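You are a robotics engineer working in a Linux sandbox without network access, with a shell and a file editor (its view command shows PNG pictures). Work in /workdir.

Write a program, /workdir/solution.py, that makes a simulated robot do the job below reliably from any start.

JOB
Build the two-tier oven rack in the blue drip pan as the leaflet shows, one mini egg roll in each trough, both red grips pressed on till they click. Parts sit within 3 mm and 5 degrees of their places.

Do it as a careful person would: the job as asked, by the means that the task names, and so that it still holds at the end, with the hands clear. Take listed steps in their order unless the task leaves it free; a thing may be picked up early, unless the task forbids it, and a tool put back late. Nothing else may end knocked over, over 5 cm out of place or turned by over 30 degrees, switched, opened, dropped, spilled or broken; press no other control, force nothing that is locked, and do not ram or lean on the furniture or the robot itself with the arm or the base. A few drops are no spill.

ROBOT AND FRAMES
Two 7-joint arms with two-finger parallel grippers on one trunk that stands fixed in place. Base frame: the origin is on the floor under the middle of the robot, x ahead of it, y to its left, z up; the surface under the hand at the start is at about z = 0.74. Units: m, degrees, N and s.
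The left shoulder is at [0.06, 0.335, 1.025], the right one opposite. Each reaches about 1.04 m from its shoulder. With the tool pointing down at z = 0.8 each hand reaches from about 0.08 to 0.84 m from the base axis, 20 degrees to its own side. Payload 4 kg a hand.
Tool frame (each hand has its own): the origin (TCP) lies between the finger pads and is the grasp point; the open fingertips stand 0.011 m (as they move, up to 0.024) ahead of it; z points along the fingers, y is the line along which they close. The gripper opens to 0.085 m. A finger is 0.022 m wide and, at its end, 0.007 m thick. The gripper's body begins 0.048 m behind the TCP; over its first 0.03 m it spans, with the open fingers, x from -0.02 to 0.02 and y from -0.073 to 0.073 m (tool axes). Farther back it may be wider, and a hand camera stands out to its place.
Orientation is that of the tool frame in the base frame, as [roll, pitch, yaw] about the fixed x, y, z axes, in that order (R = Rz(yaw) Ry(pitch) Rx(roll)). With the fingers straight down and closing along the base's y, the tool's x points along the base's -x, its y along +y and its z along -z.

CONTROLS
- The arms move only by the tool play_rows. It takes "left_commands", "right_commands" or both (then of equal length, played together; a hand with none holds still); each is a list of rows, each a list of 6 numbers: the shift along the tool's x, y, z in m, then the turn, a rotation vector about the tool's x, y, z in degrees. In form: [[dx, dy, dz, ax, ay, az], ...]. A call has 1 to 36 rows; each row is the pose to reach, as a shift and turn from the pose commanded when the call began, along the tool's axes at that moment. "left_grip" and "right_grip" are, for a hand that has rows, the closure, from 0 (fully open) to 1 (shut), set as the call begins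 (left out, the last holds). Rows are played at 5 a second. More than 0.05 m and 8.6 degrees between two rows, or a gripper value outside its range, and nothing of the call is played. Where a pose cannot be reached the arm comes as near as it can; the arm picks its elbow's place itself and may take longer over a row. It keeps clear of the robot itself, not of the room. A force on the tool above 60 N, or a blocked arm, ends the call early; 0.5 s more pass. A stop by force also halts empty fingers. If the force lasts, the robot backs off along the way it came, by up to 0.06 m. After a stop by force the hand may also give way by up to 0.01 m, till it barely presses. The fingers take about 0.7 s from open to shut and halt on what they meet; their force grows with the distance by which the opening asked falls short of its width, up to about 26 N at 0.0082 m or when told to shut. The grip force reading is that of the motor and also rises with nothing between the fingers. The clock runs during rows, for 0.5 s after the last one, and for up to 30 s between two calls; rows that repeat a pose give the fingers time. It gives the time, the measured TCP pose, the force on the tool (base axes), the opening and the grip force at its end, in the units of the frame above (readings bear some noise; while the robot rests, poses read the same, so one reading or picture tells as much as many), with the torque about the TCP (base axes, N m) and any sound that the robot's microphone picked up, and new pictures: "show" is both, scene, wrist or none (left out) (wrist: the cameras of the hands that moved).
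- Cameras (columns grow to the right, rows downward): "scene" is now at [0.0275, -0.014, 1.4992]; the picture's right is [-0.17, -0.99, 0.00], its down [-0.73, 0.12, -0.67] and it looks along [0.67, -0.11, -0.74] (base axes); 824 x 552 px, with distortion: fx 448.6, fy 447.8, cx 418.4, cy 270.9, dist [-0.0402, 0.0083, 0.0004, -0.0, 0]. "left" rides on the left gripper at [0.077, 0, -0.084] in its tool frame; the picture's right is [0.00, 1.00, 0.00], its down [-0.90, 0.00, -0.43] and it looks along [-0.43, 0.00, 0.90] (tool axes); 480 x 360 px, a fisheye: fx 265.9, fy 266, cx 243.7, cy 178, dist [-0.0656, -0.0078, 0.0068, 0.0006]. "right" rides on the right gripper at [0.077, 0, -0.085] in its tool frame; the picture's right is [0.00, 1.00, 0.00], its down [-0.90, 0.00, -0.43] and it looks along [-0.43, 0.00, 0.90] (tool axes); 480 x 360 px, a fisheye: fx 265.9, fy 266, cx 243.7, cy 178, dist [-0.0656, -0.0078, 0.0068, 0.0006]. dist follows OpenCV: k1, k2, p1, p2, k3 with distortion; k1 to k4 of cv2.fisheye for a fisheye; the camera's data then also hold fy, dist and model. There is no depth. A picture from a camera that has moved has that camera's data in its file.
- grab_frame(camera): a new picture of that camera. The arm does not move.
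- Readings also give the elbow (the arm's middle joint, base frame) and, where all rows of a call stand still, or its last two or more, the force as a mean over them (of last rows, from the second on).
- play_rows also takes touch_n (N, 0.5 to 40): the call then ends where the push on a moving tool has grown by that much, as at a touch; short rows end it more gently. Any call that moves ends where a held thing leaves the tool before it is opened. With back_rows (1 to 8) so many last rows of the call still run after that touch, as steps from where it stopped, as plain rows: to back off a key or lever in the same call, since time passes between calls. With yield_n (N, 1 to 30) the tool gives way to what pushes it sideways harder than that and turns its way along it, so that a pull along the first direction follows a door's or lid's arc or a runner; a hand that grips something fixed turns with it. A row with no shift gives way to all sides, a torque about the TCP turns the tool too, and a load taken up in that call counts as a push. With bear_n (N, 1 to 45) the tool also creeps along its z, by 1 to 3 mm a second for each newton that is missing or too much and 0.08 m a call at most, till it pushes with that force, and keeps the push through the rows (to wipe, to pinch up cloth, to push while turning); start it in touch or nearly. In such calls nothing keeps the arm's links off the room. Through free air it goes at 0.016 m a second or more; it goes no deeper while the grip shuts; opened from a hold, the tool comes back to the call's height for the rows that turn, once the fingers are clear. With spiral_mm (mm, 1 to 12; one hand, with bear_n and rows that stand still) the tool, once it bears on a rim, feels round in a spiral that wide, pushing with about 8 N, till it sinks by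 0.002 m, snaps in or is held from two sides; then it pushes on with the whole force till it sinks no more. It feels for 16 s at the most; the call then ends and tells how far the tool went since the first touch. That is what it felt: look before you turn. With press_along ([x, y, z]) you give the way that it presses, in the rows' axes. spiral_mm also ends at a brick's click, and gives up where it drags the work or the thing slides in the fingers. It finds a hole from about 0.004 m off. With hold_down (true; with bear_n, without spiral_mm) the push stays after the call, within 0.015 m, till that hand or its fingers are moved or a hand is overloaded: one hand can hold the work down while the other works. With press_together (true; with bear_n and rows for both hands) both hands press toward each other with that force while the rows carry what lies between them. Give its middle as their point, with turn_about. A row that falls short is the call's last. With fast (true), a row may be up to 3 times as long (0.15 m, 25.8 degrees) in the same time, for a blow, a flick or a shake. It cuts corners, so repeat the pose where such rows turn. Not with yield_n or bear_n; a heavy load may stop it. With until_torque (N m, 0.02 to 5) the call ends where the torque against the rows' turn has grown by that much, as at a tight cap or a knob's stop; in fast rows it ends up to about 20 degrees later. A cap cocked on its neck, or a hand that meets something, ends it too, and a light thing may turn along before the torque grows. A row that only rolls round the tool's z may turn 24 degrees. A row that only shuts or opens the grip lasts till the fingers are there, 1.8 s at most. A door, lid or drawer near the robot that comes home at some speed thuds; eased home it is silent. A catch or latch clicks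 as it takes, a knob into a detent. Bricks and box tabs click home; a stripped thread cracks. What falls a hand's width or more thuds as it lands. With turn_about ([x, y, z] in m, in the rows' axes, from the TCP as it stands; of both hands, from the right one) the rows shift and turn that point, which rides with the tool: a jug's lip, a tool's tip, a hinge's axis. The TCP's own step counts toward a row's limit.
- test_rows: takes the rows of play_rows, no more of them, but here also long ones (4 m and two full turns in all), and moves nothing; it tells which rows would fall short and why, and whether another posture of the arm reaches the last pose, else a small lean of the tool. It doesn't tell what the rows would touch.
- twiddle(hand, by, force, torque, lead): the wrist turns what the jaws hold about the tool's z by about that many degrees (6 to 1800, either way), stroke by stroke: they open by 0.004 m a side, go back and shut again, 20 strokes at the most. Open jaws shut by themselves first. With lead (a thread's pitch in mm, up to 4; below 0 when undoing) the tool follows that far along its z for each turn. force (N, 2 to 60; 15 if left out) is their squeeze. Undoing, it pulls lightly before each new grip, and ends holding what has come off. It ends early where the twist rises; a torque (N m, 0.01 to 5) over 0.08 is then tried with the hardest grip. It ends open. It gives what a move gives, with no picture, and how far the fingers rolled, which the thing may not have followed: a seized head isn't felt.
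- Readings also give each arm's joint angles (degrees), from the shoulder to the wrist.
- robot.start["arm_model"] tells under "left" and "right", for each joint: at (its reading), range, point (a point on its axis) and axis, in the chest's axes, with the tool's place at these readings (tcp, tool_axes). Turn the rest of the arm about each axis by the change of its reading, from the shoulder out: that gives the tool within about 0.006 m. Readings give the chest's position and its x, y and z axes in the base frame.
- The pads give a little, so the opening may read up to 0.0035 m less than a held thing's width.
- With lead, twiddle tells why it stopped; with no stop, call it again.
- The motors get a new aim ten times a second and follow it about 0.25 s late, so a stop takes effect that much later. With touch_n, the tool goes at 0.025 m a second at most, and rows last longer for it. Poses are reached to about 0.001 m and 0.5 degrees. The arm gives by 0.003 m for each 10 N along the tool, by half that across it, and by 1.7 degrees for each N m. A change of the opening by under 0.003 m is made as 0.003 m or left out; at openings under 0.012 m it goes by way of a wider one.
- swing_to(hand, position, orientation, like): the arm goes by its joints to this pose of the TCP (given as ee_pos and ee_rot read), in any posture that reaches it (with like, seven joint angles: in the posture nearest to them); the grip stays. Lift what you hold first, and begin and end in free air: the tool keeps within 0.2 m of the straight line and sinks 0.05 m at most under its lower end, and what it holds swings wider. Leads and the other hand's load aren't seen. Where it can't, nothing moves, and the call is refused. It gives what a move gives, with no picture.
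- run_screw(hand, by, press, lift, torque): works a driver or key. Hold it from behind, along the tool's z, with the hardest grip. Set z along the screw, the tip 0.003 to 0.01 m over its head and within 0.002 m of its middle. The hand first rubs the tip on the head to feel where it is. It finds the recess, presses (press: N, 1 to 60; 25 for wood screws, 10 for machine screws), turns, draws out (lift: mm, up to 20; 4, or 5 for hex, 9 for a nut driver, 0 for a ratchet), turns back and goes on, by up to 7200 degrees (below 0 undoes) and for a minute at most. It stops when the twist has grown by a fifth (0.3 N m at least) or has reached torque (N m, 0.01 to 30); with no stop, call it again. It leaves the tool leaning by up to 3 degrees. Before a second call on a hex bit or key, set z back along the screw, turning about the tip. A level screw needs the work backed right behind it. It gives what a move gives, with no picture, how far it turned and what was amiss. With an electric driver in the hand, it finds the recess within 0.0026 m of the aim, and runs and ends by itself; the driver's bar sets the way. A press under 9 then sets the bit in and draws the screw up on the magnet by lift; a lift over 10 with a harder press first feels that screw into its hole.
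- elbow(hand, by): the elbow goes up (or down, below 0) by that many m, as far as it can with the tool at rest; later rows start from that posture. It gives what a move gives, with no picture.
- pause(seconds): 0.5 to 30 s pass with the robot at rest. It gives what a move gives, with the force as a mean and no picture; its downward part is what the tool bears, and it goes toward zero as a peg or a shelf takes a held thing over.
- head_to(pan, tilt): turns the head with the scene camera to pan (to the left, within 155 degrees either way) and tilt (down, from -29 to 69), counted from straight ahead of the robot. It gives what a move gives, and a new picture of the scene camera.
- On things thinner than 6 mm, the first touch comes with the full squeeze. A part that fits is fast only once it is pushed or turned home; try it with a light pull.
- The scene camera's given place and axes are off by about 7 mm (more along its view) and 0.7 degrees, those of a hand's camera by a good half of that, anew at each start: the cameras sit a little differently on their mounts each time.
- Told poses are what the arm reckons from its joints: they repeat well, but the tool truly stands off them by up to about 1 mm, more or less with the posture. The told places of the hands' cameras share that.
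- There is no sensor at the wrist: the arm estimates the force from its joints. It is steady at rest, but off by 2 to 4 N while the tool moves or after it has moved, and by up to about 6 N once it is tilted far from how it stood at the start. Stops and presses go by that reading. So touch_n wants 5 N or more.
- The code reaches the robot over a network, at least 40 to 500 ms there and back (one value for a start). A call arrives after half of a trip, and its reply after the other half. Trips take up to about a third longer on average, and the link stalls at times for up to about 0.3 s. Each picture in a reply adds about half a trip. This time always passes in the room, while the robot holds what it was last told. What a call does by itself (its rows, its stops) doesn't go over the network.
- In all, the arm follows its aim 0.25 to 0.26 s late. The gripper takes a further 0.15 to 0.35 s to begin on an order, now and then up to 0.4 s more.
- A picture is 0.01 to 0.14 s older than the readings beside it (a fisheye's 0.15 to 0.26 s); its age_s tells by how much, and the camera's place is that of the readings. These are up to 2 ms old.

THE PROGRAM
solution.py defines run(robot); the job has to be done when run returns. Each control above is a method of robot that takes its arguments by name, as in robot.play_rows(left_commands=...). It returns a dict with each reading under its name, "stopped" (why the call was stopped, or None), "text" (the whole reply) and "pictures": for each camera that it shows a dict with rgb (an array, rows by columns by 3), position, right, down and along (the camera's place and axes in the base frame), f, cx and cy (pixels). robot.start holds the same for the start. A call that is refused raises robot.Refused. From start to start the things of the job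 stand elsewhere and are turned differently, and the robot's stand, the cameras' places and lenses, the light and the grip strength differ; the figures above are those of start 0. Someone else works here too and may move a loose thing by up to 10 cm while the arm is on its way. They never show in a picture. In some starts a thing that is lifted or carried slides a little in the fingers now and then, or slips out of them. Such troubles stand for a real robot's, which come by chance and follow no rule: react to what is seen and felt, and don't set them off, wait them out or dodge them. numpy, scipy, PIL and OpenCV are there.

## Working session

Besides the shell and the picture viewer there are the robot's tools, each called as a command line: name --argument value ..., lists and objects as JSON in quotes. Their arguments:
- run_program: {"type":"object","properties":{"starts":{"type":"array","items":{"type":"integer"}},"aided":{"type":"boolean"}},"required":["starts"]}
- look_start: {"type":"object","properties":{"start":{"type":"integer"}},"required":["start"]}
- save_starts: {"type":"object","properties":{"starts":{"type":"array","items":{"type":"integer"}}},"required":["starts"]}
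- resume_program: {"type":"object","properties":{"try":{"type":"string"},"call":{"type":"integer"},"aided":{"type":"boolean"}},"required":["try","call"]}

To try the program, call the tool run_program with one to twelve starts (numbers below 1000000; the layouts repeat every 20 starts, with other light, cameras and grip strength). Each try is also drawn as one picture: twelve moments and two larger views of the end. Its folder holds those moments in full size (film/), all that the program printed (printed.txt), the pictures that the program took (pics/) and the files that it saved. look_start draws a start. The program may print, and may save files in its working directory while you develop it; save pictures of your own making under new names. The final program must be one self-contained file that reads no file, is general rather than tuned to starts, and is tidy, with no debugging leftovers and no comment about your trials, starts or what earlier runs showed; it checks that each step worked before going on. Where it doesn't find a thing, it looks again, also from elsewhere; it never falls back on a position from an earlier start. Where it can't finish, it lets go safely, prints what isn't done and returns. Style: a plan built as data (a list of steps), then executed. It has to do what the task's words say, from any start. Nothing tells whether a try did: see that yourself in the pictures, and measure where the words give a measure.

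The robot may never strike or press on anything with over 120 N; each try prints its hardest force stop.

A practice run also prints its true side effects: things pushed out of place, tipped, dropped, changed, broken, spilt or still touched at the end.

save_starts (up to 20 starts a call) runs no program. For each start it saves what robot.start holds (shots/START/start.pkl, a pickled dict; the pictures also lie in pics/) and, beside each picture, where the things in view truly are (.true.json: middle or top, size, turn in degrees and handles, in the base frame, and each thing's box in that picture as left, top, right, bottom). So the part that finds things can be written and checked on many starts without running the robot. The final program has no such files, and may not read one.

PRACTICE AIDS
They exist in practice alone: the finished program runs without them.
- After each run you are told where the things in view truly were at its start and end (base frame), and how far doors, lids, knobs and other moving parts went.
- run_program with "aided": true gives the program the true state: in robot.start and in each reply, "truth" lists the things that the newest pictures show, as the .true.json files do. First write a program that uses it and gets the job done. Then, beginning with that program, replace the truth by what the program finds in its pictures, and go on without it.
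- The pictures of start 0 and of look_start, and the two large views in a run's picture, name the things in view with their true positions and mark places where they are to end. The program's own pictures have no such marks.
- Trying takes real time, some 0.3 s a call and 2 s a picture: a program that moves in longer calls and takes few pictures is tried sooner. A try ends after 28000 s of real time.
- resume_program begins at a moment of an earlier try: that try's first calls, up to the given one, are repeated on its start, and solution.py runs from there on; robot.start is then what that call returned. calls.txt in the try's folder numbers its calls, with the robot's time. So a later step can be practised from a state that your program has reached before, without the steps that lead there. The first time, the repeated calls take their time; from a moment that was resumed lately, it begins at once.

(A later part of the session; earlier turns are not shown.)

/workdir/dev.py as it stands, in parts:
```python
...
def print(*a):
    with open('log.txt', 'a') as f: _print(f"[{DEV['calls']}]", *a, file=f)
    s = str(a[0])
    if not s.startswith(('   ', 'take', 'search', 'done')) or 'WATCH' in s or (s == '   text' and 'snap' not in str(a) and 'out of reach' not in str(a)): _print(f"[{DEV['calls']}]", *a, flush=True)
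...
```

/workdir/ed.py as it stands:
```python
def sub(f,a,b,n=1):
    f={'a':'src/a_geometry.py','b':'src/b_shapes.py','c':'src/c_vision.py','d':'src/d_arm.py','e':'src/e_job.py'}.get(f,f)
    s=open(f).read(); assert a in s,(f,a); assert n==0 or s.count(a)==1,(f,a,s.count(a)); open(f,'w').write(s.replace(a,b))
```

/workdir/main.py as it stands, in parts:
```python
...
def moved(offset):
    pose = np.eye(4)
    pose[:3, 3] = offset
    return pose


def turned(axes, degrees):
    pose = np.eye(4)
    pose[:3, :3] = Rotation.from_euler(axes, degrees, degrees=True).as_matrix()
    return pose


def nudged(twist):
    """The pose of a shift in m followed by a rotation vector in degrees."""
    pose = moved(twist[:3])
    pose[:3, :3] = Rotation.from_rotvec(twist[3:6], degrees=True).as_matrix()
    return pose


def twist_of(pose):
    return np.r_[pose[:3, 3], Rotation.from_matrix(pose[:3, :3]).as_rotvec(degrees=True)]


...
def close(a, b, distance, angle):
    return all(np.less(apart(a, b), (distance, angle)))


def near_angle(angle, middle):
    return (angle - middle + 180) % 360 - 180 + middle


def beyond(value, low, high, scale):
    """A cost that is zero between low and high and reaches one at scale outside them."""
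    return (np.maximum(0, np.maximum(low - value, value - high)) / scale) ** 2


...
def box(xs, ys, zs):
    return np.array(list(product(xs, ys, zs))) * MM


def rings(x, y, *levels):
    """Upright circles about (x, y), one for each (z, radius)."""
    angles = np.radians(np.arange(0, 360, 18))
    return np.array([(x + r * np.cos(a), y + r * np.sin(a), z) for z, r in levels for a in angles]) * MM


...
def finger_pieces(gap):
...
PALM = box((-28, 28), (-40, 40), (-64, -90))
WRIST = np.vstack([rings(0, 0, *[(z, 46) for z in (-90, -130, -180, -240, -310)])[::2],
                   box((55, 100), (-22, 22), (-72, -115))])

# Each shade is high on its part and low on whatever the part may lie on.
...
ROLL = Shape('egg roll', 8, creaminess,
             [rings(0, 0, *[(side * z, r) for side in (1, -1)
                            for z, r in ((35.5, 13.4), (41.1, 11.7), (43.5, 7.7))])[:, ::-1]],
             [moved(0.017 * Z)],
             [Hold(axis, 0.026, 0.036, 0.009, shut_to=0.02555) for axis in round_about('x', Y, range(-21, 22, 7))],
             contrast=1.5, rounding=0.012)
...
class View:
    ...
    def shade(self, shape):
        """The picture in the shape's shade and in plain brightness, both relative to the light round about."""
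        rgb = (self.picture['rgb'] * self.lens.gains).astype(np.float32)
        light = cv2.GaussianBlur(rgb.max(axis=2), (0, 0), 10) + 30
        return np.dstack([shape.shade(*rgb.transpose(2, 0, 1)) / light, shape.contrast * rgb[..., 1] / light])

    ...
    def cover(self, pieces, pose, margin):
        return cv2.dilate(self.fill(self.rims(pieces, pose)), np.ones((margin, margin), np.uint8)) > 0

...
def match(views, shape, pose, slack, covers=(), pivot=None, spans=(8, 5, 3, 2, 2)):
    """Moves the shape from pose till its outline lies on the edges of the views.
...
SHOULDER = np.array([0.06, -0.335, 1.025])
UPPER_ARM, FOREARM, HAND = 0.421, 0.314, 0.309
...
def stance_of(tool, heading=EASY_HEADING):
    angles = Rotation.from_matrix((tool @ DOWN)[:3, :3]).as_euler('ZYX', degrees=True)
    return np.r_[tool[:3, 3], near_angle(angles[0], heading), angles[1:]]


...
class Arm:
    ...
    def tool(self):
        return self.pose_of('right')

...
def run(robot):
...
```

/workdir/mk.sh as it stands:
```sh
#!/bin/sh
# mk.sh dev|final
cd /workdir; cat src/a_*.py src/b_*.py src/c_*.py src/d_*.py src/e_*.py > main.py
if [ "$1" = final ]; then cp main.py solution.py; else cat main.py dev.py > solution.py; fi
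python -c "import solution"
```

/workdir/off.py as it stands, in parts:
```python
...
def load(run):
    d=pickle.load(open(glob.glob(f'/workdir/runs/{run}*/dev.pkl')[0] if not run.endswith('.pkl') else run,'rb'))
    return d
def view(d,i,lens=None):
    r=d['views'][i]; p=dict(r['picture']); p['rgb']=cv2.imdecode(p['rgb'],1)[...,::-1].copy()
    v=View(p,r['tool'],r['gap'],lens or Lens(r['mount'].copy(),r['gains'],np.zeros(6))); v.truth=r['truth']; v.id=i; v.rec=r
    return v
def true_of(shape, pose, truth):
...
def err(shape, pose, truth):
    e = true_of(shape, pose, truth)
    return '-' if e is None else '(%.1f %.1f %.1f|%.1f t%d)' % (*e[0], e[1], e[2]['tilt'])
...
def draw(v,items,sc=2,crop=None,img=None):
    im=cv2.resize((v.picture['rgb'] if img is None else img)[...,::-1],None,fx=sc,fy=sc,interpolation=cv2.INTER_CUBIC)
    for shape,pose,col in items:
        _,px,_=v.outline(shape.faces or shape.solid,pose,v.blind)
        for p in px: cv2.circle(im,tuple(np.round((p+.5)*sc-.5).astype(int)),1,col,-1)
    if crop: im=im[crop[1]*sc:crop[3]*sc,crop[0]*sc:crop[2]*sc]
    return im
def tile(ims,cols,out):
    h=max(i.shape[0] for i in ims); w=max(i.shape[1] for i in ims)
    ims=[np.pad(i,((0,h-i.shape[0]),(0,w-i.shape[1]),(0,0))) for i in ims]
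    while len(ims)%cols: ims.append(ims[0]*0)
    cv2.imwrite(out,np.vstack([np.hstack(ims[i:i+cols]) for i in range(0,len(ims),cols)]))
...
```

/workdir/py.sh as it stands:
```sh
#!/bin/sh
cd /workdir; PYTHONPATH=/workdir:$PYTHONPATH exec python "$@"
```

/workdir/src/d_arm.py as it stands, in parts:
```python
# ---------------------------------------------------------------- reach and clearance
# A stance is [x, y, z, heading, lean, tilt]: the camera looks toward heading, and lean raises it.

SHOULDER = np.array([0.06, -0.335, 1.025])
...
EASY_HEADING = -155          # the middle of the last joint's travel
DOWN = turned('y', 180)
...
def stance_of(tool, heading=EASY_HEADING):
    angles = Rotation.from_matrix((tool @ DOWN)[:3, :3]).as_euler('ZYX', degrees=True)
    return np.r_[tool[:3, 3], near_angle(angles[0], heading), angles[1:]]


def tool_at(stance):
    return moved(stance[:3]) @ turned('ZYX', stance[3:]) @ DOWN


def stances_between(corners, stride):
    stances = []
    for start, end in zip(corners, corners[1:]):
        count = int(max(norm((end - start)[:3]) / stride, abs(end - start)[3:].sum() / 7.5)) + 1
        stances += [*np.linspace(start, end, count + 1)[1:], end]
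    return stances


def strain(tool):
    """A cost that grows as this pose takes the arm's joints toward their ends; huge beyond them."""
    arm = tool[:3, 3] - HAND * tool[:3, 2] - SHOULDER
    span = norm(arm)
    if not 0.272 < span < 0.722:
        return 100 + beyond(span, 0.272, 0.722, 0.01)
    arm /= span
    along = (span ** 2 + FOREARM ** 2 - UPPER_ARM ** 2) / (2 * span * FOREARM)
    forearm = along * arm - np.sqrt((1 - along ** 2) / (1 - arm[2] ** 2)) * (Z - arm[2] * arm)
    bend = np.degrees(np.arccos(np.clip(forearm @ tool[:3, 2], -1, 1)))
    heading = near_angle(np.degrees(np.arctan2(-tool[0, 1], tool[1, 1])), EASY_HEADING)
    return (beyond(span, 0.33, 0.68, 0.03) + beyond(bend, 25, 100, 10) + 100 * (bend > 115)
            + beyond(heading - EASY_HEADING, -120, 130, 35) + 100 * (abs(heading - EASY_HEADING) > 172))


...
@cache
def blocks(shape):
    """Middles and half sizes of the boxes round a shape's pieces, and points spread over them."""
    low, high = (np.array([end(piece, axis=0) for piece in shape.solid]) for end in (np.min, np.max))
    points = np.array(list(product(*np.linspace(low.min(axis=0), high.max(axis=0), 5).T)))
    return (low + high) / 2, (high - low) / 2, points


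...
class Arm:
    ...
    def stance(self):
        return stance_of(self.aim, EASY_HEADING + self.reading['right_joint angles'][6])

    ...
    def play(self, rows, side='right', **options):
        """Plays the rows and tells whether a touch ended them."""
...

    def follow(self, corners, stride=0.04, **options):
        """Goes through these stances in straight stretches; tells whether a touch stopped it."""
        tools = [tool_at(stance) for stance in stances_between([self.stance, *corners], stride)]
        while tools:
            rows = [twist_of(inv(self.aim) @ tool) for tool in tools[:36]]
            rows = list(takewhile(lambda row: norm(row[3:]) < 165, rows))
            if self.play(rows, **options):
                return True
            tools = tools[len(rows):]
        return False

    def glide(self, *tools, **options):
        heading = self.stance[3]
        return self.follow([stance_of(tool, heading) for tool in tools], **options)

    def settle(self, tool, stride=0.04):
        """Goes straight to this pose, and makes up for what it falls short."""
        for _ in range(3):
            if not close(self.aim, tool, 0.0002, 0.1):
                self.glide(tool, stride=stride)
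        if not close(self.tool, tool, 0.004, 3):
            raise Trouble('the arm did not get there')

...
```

View /workdir/tmp/a.png

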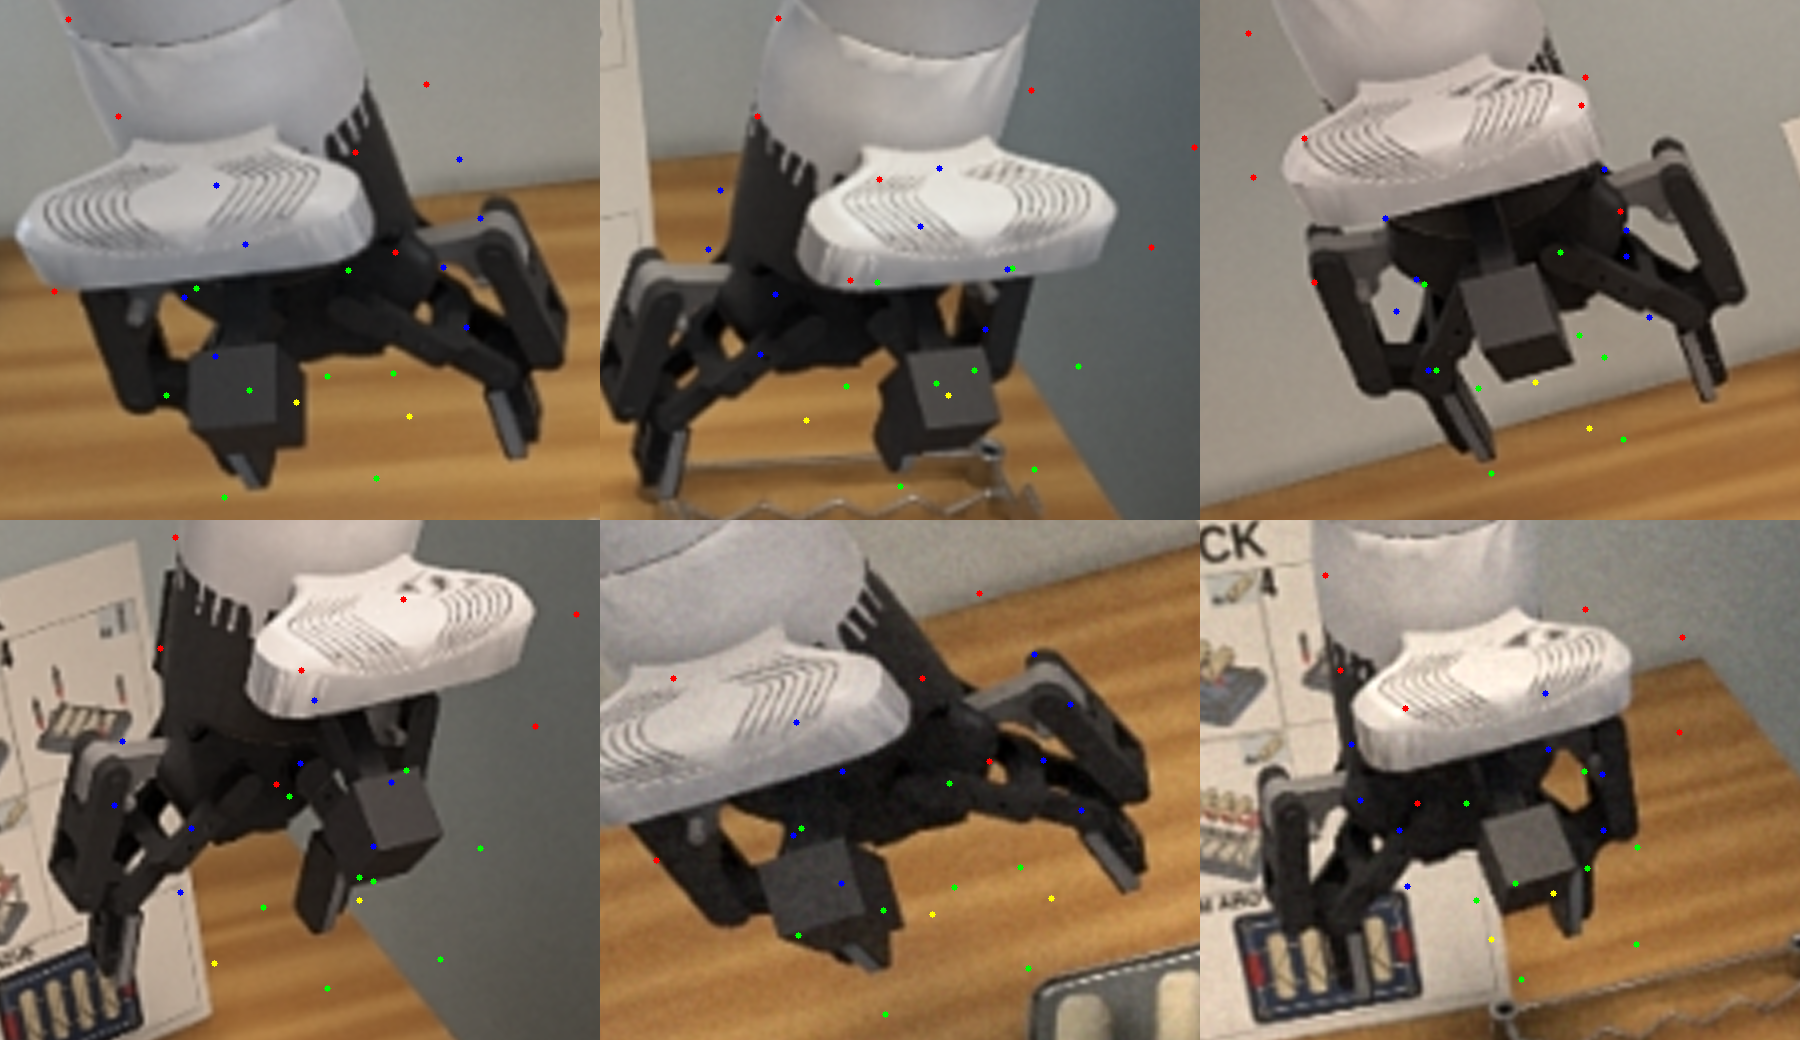

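```bash
cd /workdir; cat tmp/v1.py; cat > tmp/w2.py <<'E'
from off import *
st=pickle.load(open('shots/0/start.pkl','rb'))
print([j['range'] for j in st['arm_model']['right']['joints']] if 'joints' in st['arm_model']['right'] else st['arm_model']['right'])
def model(tool):
    arm = tool[:3, 3] - HAND * tool[:3, 2] - SHOULDER; span=norm(arm); arm=arm/span
    along = np.clip((span ** 2 + FOREARM ** 2 - UPPER_ARM ** 2) / (2 * span * FOREARM),-1,1)
    side=np.cross(Z,arm); side/=norm(side)
    fore=along*arm-np.sqrt(1-along**2)*np.cross(arm,side); axis=np.cross(fore,tool[:3,2])
    j5=np.degrees(np.arctan2(axis@np.cross(fore,side),axis@side)); j6=np.degrees(np.arccos(fore@tool[:3,2]))
    j7=np.degrees(np.arctan2(-axis@tool[:3,0],-axis@tool[:3,1]))
    return j5,j6,j7,span
A=[]
for r in('021_start0','021_start2','021_start3','016_start1'):
    d=load(r)
    for n,o,k,x in d['log'][1:]:
        T=moved(x['right_ee_pos'])@turned('xyz',x['right_ee_rot']); A.append([*x['right_joint angles'],*model(T),stance_of(T)[3]])
A=np.array(A)
for nm,a,b in(('j5',4,7),('j6',5,8),('j7',6,9)):
    for s in(1,-1):
        e=near_angle(A[:,a]-s*A[:,b],0); print(nm,s,np.percentile(e,[0,2,10,50,90,98,100]))
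e=near_angle(A[:,6]-(A[:,11]+155),0); print('heading',np.percentile(e,[0,2,10,50,90,98,100]))
print(A[:,:7].min(0),A[:,:7].max(0))
E
./py.sh tmp/w2.py
```

```text
from off import *
from dataclasses import replace
def annulus(x,y,z,r0,r1,n=9):
    out=[]
    for k in range(n):
        a=np.radians(360/n*(k+np.array([0,.5,1])))
        out.append(np.array([(x+r*np.cos(t),y+r*np.sin(t),z) for r in (r0,r1) for t in a])*MM)
    return out
tops=lambda r0:[p for x,y in SOCKETS for p in (annulus(x,y,25.3,r0,8.7) if r0 else [rings(x,y,(25.3,8.7))])]+rack_bars((23,))
hand=rack_handles(); wires=rack_wires(1.4,6.8,22.3)
rb=lambda r,g,b: 2*r-b
V={'cur':LOWER,
 'rb':replace(LOWER,faces=tops(0),shade=rb),
 'rb+h':replace(LOWER,faces=tops(4.4),shade=rb),
 'abs':replace(LOWER,faces=tops(0),shade=lambda r,g,b:r-b,contrast=1),
 'abs+h':replace(LOWER,faces=tops(4.4),shade=lambda r,g,b:r-b,contrast=1),
 'abs+h+w':replace(LOWER,faces=tops(4.4)+hand+wires,shade=lambda r,g,b:r-b,contrast=1),
 'abs2+h+w':replace(LOWER,faces=tops(4.4)+hand+wires,shade=lambda r,g,b:-abs(r-b),contrast=1.5),
}
if __name__=='__main__':
  res={k:[] for k in V}
  for run in ('016_start1','021_start0','021_start2','021_start3','021_start4'):
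    d=load(run); R={k:[] for k in V}
    for c in d['cases']:
        if c['shape']=='lower rack' and len(c['views'])==1 and c['pose'][2,3]>.742 and c['pivot'] is None:
            v=view(d,c['views'][0]); covers=[Part(SH[n],p) for n,p in c['covers']]
            rng=np.random.default_rng(v.id)
            p0=turned_about(moved([*rng.normal(0,.0012,2),0])@c['pose'],rng.normal(0,.4))
            for k,s in V.items():
                m=match([v],s,p0,c['slack'],covers); e=true_of(LOWER,m.pose,v.truth)
                if e: R[k].append([m.share,*e[0][:2],e[1]])
    for k in V:
        A=np.array(R[k]); A[:,1:]-=np.median(A[:,1:],0); res[k].append(A)
  for k in V:
    A=np.vstack(res[k]); e=norm(A[:,1:3],axis=1)
    print('%-9s'%k,len(A),'share',np.percentile(A[:,0],[0,10,50]),'err',np.percentile(e,[50,90,100]),'yaw',np.percentile(abs(A[:,3]),[50,90,100]))
{'at': [-39.68, 37.39, -82.32, 89.55, 37.24, 85.73, 135.99], 'range': [[-175.0, 175.0], [-126.0, 126.0], [-175.0, 175.0], [2.0, 145.0], [-175.0, 175.0], [-117.0, 117.0], [-175.0, 175.0]], 'point': [[0.06, -0.33, -0.1284], [0.0566, -0.3341, 0.0], [0.1508, -0.4206, 0.1672], [0.2458, -0.4983, 0.3381], [0.3922, -0.3503, 0.3264], [0.4681, -0.2769, 0.3184], [0.4682, -0.277, 0.151]], 'axis': [[0.0, 0.0, 1.0], [0.6385, 0.7696, 0.0], [-0.4673, 0.3877, -0.7945], [-0.5206, 0.6056, 0.6018], [-0.7182, -0.6918, 0.0749], [-0.6939, 0.7201, -0.002], [-0.0011, 0.0018, 1.0]], 'slides': [False, False, False, False, False, False, False], 'tcp': [0.4684, -0.2773, 0.0089], 'tool_axes': [[-1.0, 0.0013, -0.0011], [0.0013, 1.0, -0.0017], [0.0011, -0.0018, -1.0]]}
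j5 1 [-87.32 -49.71 -24.26  27.91  65.8   80.37 144.93]
j5 -1 [-178.4   -32.9   -21.98   29.88   63.63   79.98  104.19]
j6 1 [-87.39  -7.41   0.2    5.29  23.55  38.15  56.46]
j6 -1 [-179.94   50.17   78.9   116.75  153.84  172.75  179.84]
j7 1 [-179.38 -169.97 -134.67  -52.68  118.75  158.95  176.67]
j7 -1 [-94.87 -75.7  -51.5  -23.06  16.15  22.67 178.86]
heading [-78.   -70.42 -48.5  -15.1   32.6   61.8   98.4 ]
[-139.9  -16.4 -147.9   35.8  -54.8  -44.4 -168. ] [ 70.4  83.5  42.3 130.4  87.  112.7 131.4]
```

```bash
cd /workdir; cp -r src src_c4; cat > tmp/ed1.py <<'E'
from ed import sub
sub('d','''# A stance is [x, y, z, heading, lean, tilt]: the camera looks toward heading, and lean raises it.
''','''# A stance is [x, y, z, tilt about x, tilt about y, heading]: the camera's side of the hand faces heading.
''')
sub('d','''    angles = Rotation.from_matrix((tool @ DOWN)[:3, :3]).as_euler('ZYX', degrees=True)
    return np.r_[tool[:3, 3], near_angle(angles[0], heading), angles[1:]]
''','''    quaternion = Rotation.from_matrix((tool @ DOWN)[:3, :3]).as_quat()
    heading = near_angle(2 * np.degrees(np.arctan2(*quaternion[2:])), heading)
    return np.r_[twist_of(tool @ DOWN @ turned('z', -heading))[:5], heading]
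''')
sub('d','''    return moved(stance[:3]) @ turned('ZYX', stance[3:]) @ DOWN
''','''    return nudged(np.r_[stance[:5], 0]) @ turned('z', stance[5]) @ DOWN
''')
sub('d',"abs(end - start)[3:].sum() / 7.5","(norm((end - start)[3:5]) + abs(end - start)[5]) / 7.5")
s=open('src/d_arm.py').read()
a=s.index("    forearm = along * arm"); b=s.index("@cache\ndef blocks")
s=s[:a]+'''    side = np.array([-arm[1], arm[0], 0]) / np.hypot(arm[0], arm[1])
    up = (Z - arm[2] * arm) / np.hypot(arm[0], arm[1])
    forearm, across = np.array([[along, -np.sqrt(1 - along ** 2)], [np.sqrt(1 - along ** 2), along]]) @ (arm, up)
    bend = np.degrees(np.arccos(np.clip(forearm @ tool[:3, 2], -1, 1)))
    roll = abs(np.degrees(np.arctan2(side @ tool[:3, 2], -across @ tool[:3, 2])))
    turn = near_angle(np.degrees(np.arctan2(-tool[0, 1], tool[1, 1])) - EASY_HEADING, 0)
    return (beyond(span, 0.33, 0.68, 0.03) + beyond(bend, 25, 100, 10) + beyond(roll, 0, 65, 20)
            + beyond(turn, -120, 130, 35) + 100 * (bend > 115 or roll > 95 or abs(turn) > 172))


@cache
def finger_points(gap):
    return np.vstack([np.linspace(piece[:4], piece[-4:], 5).reshape(-1, 3) for piece in finger_pieces(gap)])


'''+s[b:]
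a=s.index("    def follow"); b=s.index("    def settle")
s=s[:a]+'''    def follow(self, corners, stride=0.04, **options):
        """Goes through these stances in straight stretches; tells whether a touch stopped it."""
        tools = [tool_at(stance) for stance in stances_between([self.stance, *corners], stride)]
        while tools:
            rows = [twist_of(inv(self.aim) @ tool) for tool in tools[:36]]
            rows = list(takewhile(lambda row: norm(row[3:]) < 165, rows))
            if self.play(rows, **options):
                return True
            reached, tools = tools[len(rows) - 1], tools[len(rows):]
            if tools and not close(self.aim, reached, 0.005, 1):
                self.settle(reached)
        return False

    def glide(self, *tools, **options):
        return self.follow([stance_of(tool, self.stance[5]) for tool in tools], **options)

'''+s[b:]
open('src/d_arm.py','w').write(s)
sub('b','''WRIST = np.vstack([rings(0, 0, *[(z, 46) for z in (-90, -130, -180, -240, -310)])[::2],
                   box((55, 100), (-22, 22), (-72, -115))])
''','''BODY = np.vstack([PALM, rings(0, 0, *[(z, 46) for z in (-100, -130, -180, -240, -310)])[::2],
                  box((66, 88), (-13, 0, 13), (-80, -90)), box((76, 99), (-13, 0, 13), (-101, -112)),
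                  box((65, 88), (-46, -23, 0, 23, 46), (-138, -178))])
''')
E
./py.sh tmp/ed1.py; cat > tmp/w3.py <<'E'
from off import *
rng=np.random.default_rng(0)
for _ in range(3):
    s=np.r_[.5,-.2,.8,rng.uniform(-40,40,2),rng.uniform(-300,0)]; print(s,stance_of(tool_at(s))-s)
for p,h,l in(((.46,-.5,.765),-146,45),((.46,-.5,.765),-146,-45),((.55,-.35,.765),-90,45),((.55,-.35,.765),-90,-45),((.55,-.35,.765),-270,45),((.55,-.35,.765),-270,-45),((.63,.29,.77),-130,43),((.63,.29,.77),-180,43),((.63,.29,.77),-180,-43)):
    print(p,h,l,strain(moved(p)@turned('ZY',(h,l))@DOWN))
E
./mk.sh final 2>&1 | tail -3; ./py.sh tmp/w3.py
```

```text
[   0.5    -0.2     0.8    10.96  -18.42 -287.71] [ 0.  0.  0.  0. -0.  0.]
[  0.5   -0.2    0.8  -38.68  25.06 -26.17] [ 0.  0.  0. -0. -0.  0.]
[   0.5    -0.2     0.8     8.53   18.36 -136.91] [ 0.  0.  0. -0.  0.  0.]
(0.46, -0.5, 0.765) -146 45 1.1357852567349822
(0.46, -0.5, 0.765) -146 -45 0.0
(0.55, -0.35, 0.765) -90 45 0.0
(0.55, -0.35, 0.765) -90 -45 0.0
(0.55, -0.35, 0.765) -270 45 0.0
(0.55, -0.35, 0.765) -270 -45 0.0
(0.63, 0.29, 0.77) -130 43 2.4473599872686935
(0.63, 0.29, 0.77) -180 43 1.9119483741607644
(0.63, 0.29, 0.77) -180 -43 875.6711092449366
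```

```bash
cd /workdir; cat > tmp/w4.py <<'E'
from off import *
def model(tool):
    arm = tool[:3, 3] - HAND * tool[:3, 2] - SHOULDER; span=norm(arm); arm=arm/span
    along = np.clip((span ** 2 + FOREARM ** 2 - UPPER_ARM ** 2) / (2 * span * FOREARM),-1,1)
    side=np.cross(Z,arm); side/=norm(side)
    fore=along*arm-np.sqrt(1-along**2)*np.cross(arm,side); axis=np.cross(fore,tool[:3,2])
    return np.array([np.degrees(np.arctan2(axis@np.cross(fore,side),axis@side)),np.degrees(np.arccos(fore@tool[:3,2])),span*1e3])
for r in('021_start0','021_start2','021_start3','021_start4','016_start1'):
    d=load(r); L=d['log']; k=0
    for i,(n,o,_,x) in enumerate(L):
        if i and (x['right_joint angles'][5]<8)!=(L[i-1][3]['right_joint angles'][5]<8):
            for n,o,_,x in L[i-1:i+1]:
                T=moved(x['right_ee_pos'])@turned('xyz',x['right_ee_rot']); print(r,n,stance_of(T),x['right_joint angles'],model(T),'%.1f'%strain(T))
            k+=1
            if k>1: break
E
./py.sh tmp/w4.py
```

```text
021_start0 221 [   0.49   -0.45    0.8    45.09    0.85 -269.12] [-58.9, 63.4, -38.6, 83.6, -3.4, 66.4, -56.3] [ 34.91  74.41 545.67] 0.0
021_start0 222 [   0.52   -0.44    0.8    22.51  -38.85 -150.12] [-39.1, 43.6, 0.5, 125.4, 80.8, -42.4, -15.6] [100.89  42.06 346.88] 103.2
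021_start0 226 [   0.49   -0.46    0.81   22.36  -38.82 -150.16] [-44.1, 41.2, 2.0, 127.6, 87.0, -44.4, -16.2] [ 94.6   42.99 334.62] 2.2
021_start0 227 [   0.54   -0.43    0.83    0.17    0.1  -239.8 ] [-24.6, 40.2, -19.1, 95.2, 16.4, 47.5, -61.3] [  0.21  45.88 498.69] 0.0
021_start4 215 [   0.48   -0.49    0.82   -0.03   -0.14 -235.8 ] [-31.6, 36.3, -16.1, 104.2, 14.5, 41.3, -48.3] [  0.03  39.92 455.51] 0.0
021_start4 216 [   0.43   -0.52    0.8    25.42  -37.26 -145.7 ] [-77.3, 47.8, -26.0, 122.0, 119.5, -30.3, -29.5] [ 75.61  46.94 359.37] 0.3
```

```bash
cd /workdir; cat > tmp/w5.py <<'E'
from off import *
IN=np.array([.004,.0005,.003,.3,5,.5]); ims=[]; A=[]
for run in('025_start0','025_start1','025_start4','025_start5','024_start0','021_start3','021_start2','021_start0','016_start1'):
    d=load(run)
    for i,r in d['views'].items():
        h=[p for p in r['parts'] if p[3] and p[0]=='egg roll']
        if not h: continue
        v=view(d,i); pose=v.tool@r['in_hand']; e0=true_of(ROLL,pose,v.truth)
        m=match([v],ROLL,pose,IN,pivot=v.tool@moved(.016*Z)); e=true_of(ROLL,m.pose,v.truth)
        inside=v.cover(ROLL.solid,pose,1)&~v.blind; sh=v.shade(ROLL)[...,0][inside]
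        A.append([int(run[:3]),m.share,norm(e0[0]) if e0 else 99,norm(e[0]) if e else 99,np.percentile(sh,20),np.median(sh),inside.sum()])
        if (m.share<.7)!=(A[-1][2]>8) or (A[-1][2]<8 and A[-1][3]>2.5):
            print(run,i,np.array(A[-1]),err(ROLL,pose,v.truth),err(ROLL,m.pose,v.truth)); ims.append(draw(v,[(ROLL,pose,(0,0,255)),(ROLL,m.pose,(0,255,0))],1,(120,120,360,360)))
A=np.array(A); P=A[A[:,2]<8]; N=A[A[:,2]>=8]
print(len(P),len(N)); print(np.percentile(P[:,1:],[0,2,10,50,90,100],axis=0)); print(N)
tile(ims[:24],8,'tmp/a.png')
E
./py.sh tmp/w5.py | tail -50
```

```text
024_start0 137 [  24.      0.72    3.61    2.81    0.16    0.25 8851.  ] (-3.3 -1.4 -0.7|-0.6 t23) (1.1 -1.3 -2.2|-2.2 t23)
024_start0 167 [  24.      0.62    5.41    7.64    0.16    0.28 9075.  ] (-5.1 -1.8 -0.6|-0.1 t2) (-5.9 -3.2 -3.7|1.1 t2)
024_start0 217 [  24.      0.44    7.62   13.03    0.17    0.3  8951.  ] (-7.3 -2.1 -0.2|0.3 t32) (-9.3 -3.3 8.6|0.4 t32)
024_start0 237 [  24.      0.89    1.63    2.52    0.14    0.21 8415.  ] (1.4 -0.6 -0.7|0.4 t0) (-0.1 -1.6 -2.0|0.6 t0)
024_start0 289 [  24.      0.9     2.32    3.03    0.2     0.28 8730.  ] (-1.3 -1.9 -0.2|0.2 t13) (0.9 -2.4 -1.6|-0.2 t13)
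024_start0 299 [  24.      0.71    1.45    2.52    0.19    0.27 8794.  ] (-0.1 -1.2 0.8|-2.3 t23) (0.7 -1.7 -1.7|-2.7 t23)
024_start0 309 [  24.      0.9     2.05    3.13    0.17    0.24 8889.  ] (-1.3 -1.6 0.1|0.3 t24) (0.6 -2.0 -2.3|0.8 t24)
024_start0 319 [  24.      0.88    2.06    3.47    0.18    0.25 8825.  ] (-1.7 -0.9 -0.6|-0.2 t22) (0.9 -1.2 -3.1|0.1 t22)
024_start0 339 [  24.      0.67    3.04    2.65    0.15    0.23 8808.  ] (-0.9 -1.4 2.6|2.2 t25) (0.2 -1.3 2.3|1.2 t25)
024_start0 359 [  24.      0.89    1.47    2.89    0.14    0.22 8415.  ] (0.1 -1.4 0.5|-0.4 t0) (-0.4 -2.1 -2.0|-0.1 t0)
024_start0 389 [  24.      0.83    1.27    2.92    0.16    0.23 8456.  ] (0.4 -1.2 0.2|-0.2 t7) (0.5 -2.0 -2.0|-0.4 t7)
024_start0 399 [  24.      0.86    1.83    3.96    0.17    0.24 8398.  ] (0.5 -1.7 0.4|0.2 t58) (-0.0 -2.7 -2.9|-0.6 t58)
024_start0 419 [  24.      0.81    0.81    5.48    0.13    0.21 8228.  ] (0.3 -0.6 0.5|0.3 t22) (-1.8 -0.2 -5.2|0.9 t22)
024_start0 432 [  24.      0.91    1.79    2.97    0.13    0.2  8456.  ] (0.8 -1.2 1.1|-0.4 t21) (1.0 -2.3 -1.6|-0.6 t21)
024_start0 445 [  24.      0.83    1.62    5.05    0.15    0.23 8398.  ] (0.7 -1.1 -0.9|0.1 t14) (-0.9 -2.4 -4.4|-0.5 t14)
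024_start0 455 [  24.      0.92    1.71    2.89    0.15    0.23 8460.  ] (0.6 -1.6 -0.3|0.2 t0) (0.3 -2.2 -1.8|0.5 t0)
024_start0 465 [  24.      0.83    1.67    5.59    0.14    0.23 8232.  ] (0.1 -1.5 -0.8|0.2 t0) (-0.7 -2.3 -5.0|0.5 t0)
021_start3 257 [  21.      0.65    0.75    4.04    0.23    0.31 7073.  ] (0.4 0.5 -0.4|-0.0 t1) (-2.2 1.2 -3.2|0.2 t1)
021_start2 265 [  21.      0.71    0.17    5.24    0.12    0.25 7213.  ] (-0.0 -0.2 0.0|-0.1 t1) (-2.2 -1.4 -4.5|-1.1 t1)
021_start0 73 [  21.      0.69    3.06    4.03    0.16    0.24 8973.  ] (0.9 -1.1 2.7|2.3 t14) (0.4 -1.1 3.8|0.9 t14)
016_start1 64 [  16.      0.77    0.21    7.24    0.15    0.23 8864.  ] (0.0 0.1 -0.2|0.4 t1) (-0.8 0.9 -7.1|1.1 t1)
016_start1 80 [  16.      0.69    1.17    8.19    0.15    0.24 8614.  ] (0.2 1.0 -0.6|0.4 t2) (-2.3 2.0 -7.6|0.9 t2)
016_start1 97 [  16.      0.64    1.35    8.15    0.16    0.25 8566.  ] (-0.7 1.2 -0.1|0.5 t0) (-2.9 1.9 -7.4|1.2 t0)
016_start1 135 [  16.      0.75    3.24    9.15    0.07    0.23 8500.  ] (0.5 1.2 3.0|0.5 t90) (-2.5 -0.7 -8.8|-0.5 t90)
016_start1 296 [  16.      0.76    0.78    5.2     0.15    0.23 8773.  ] (-0.6 0.4 -0.2|-0.2 t3) (-0.6 0.2 -5.2|3.0 t3)
016_start1 309 [  16.      0.55    0.84    7.85    0.19    0.28 8643.  ] (0.2 0.8 -0.3|-0.4 t1) (-0.9 -1.2 -7.7|-4.2 t1)
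016_start1 324 [  16.      0.69    1.15    7.69    0.13    0.23 8685.  ] (0.6 0.7 -0.7|-0.4 t1) (-1.8 0.6 -7.5|-0.8 t1)
139 16
[[   0.44    0.17    0.46    0.      0.12 7073.  ]
 [   0.61    0.3     0.72    0.04    0.13 7271.52]
 [   0.71    0.6     1.46    0.09    0.17 7803.8 ]
 [   0.84    1.26    2.94    0.15    0.23 8903.  ]
 [   0.91    3.04    6.02    0.24    0.34 9522.8 ]
 [   0.96    7.62   13.03    0.26    0.36 9732.  ]]
[[  25.      0.55    8.99    3.06    0.07    0.18 8792.  ]
 [  25.      0.22   45.62   46.52   -0.16   -0.1  8872.  ]
 [  25.      0.32   39.96   40.51   -0.09    0.15 8907.  ]
 [  25.      0.75    8.24    1.84    0.12    0.21 8792.  ]
 [  25.      0.55   40.67   46.29   -0.07    0.12 9309.  ]
 [  25.      0.35   39.5    38.86   -0.08    0.07 9845.  ]
 [  25.      0.36   40.42   37.94   -0.03    0.07 9392.  ]
 [  25.      0.33   44.75   45.75   -0.17   -0.07 9271.  ]
 [  25.      0.63   41.79   42.09   -0.21    0.27 9293.  ]
 [  25.      0.1    42.38   41.55   -0.08   -0.01 8857.  ]
 [  24.      0.53    8.73    7.88    0.16    0.29 8951.  ]
 [  24.      0.35   12.37   11.42    0.14    0.29 9106.  ]
 [  24.      0.47   11.96   15.23    0.14    0.29 8973.  ]
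 [  24.      0.5     9.83   14.35    0.16    0.31 9024.  ]
 [  21.      0.54  131.85  130.91   -0.25   -0.01 7380.  ]
 [  21.      0.14   74.74   75.04   -0.57   -0.25 8887.  ]]
```

View /workdir/tmp/a.png

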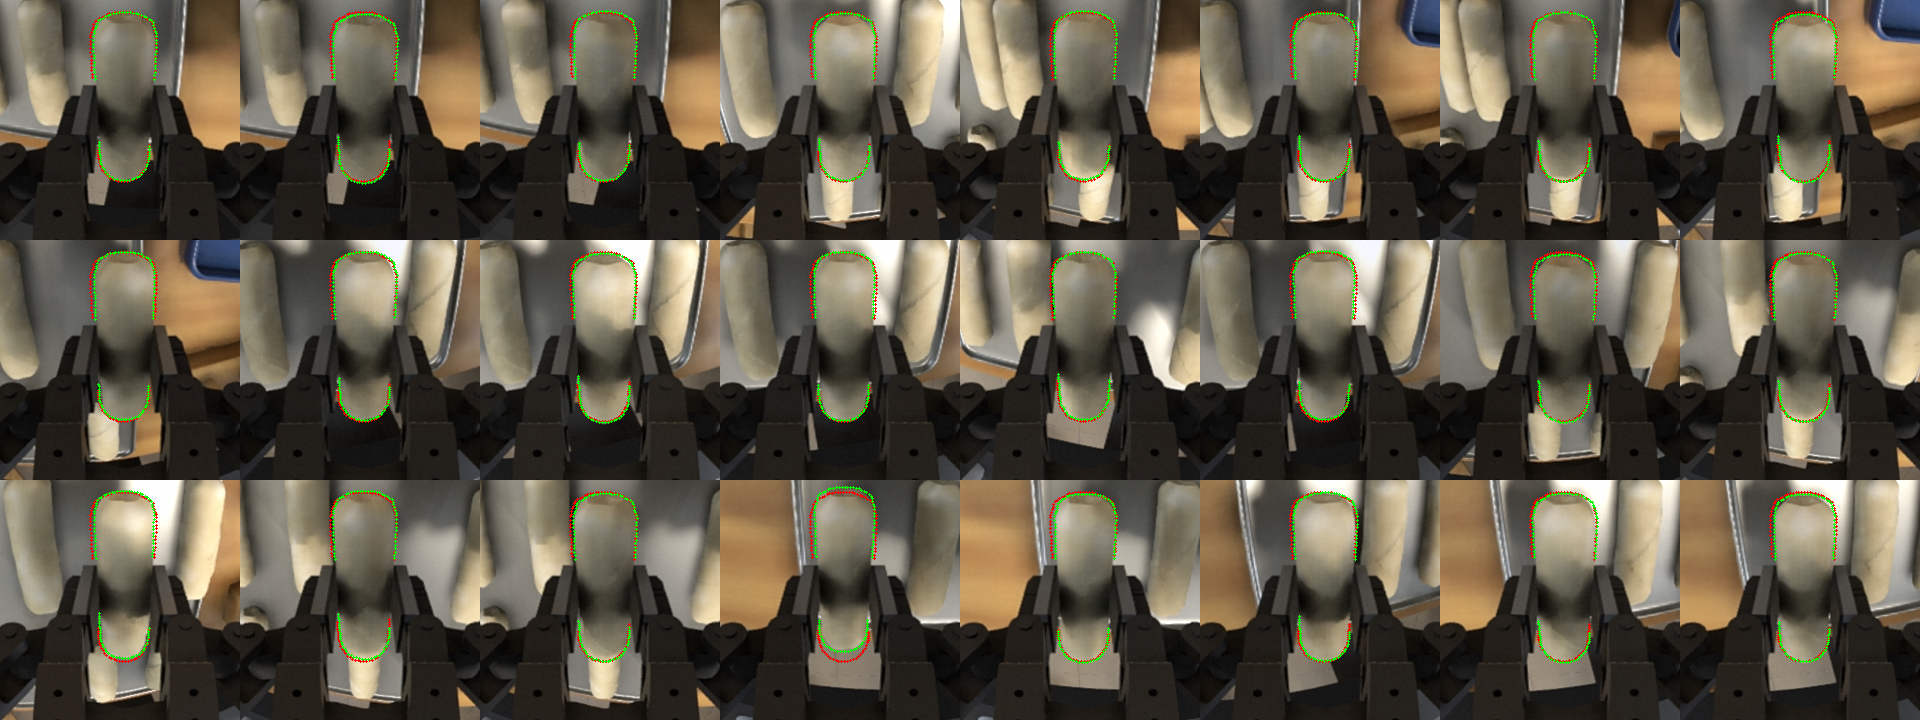

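```bash
cd /workdir; cat > tmp/w6.py <<'E'
from off import *
from dataclasses import replace
D=[]
for run in('025_start0','025_start1','025_start4','025_start5','024_start0','021_start3','021_start2','021_start0','016_start1'):
    d=load(run); k=0
    for i,r in d['views'].items():
        if not [p for p in r['parts'] if p[3] and p[0]=='egg roll']: continue
        v=view(d,i); pose=v.tool@r['in_hand']; e0=true_of(ROLL,pose,v.truth); e0=norm(e0[0]) if e0 else 99; k+=1
        if e0>25 or (e0<3 and (run[:3] in('021','016') or k%3==0)): D.append((v,pose,e0))
def shape(prof): return replace(ROLL,solid=[rings(0,0,*[(s*z,r) for s in(1,-1) for z,r in prof])[:,::-1]])
rng=np.random.default_rng(0); off=rng.normal(0,.002,len(D))
for prof in (((35.5,13.4),(41.1,11.7),(43.5,7.7)),((35.5,13),(41.1,11.3),(43.5,7.3)),((35.5,12.6),(41.1,11),(43.5,7.3)),((35,12.6),(40.5,11),(43,7.3)),((36,12.6),(41.5,11),(44,7.3))):
  for sl in ([.004,.0005,.003,0,5,.5],[.004,.0005,.001,0,3,.5]):
    A=[];N=[]
    for (v,pose,e0),o in zip(D,off):
        m=match([v],shape(prof),pose@moved(o*X),np.array(sl),pivot=v.tool@moved(.016*Z))
        if e0>25: N.append(m.share); continue
        e=true_of(ROLL,m.pose,v.truth); a=m.pose[:3,0]*np.sign(m.pose[:3,0]@v.tool[:3,0]); A.append([m.share,e[0]@a,e[0][2]])
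    A=np.array(A); print(prof[0],sl[2],'share',np.percentile(A[:,0],[0,5,50]),'x',np.percentile(A[:,1],[2,50,98]),'z',np.percentile(A[:,2],[2,50,98]),'neg',np.sort(N)[-3:])
E
./py.sh tmp/w6.py
```

```text
(35.5, 13.4) 0.003 share [0.6  0.67 0.84] x [-2.05  0.15  2.7 ] z [-7.49 -1.87  0.69] neg [0.55 0.57 0.62]
(35.5, 13.4) 0.001 share [0.4  0.51 0.83] x [-1.31  0.25  1.98] z [-2.87 -0.74  1.45] neg [0.51 0.6  0.63]
(35.5, 13) 0.003 share [0.49 0.73 0.87] x [-1.59  0.44  3.07] z [-5.72 -0.24  2.57] neg [0.53 0.54 0.68]
(35.5, 13) 0.001 share [0.53 0.6  0.87] x [-1.    0.49  2.04] z [-2.57 -0.18  2.06] neg [0.48 0.55 0.7 ]
(35.5, 12.6) 0.003 share [0.75 0.77 0.89] x [-1.45  0.65  2.81] z [-4.05  0.99  4.1 ] neg [0.55 0.6  0.62]
(35.5, 12.6) 0.001 share [0.57 0.78 0.88] x [-1.12  0.48  2.33] z [-2.05  0.48  3.01] neg [0.51 0.58 0.6 ]
(35, 12.6) 0.003 share [0.64 0.74 0.89] x [-0.91  1.16  3.29] z [-3.72  1.37  4.43] neg [0.54 0.55 0.57]
(35, 12.6) 0.001 share [0.54 0.75 0.88] x [-0.74  1.01  2.68] z [-1.83  0.66  3.07] neg [0.43 0.59 0.63]
(36, 12.6) 0.003 share [0.69 0.78 0.88] x [-2.01  0.19  2.33] z [-4.32  0.47  3.69] neg [0.53 0.57 0.66]
(36, 12.6) 0.001 share [0.61 0.79 0.89] x [-1.63  0.12  1.94] z [-2.13  0.16  2.91] neg [0.48 0.57 0.6 ]
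```

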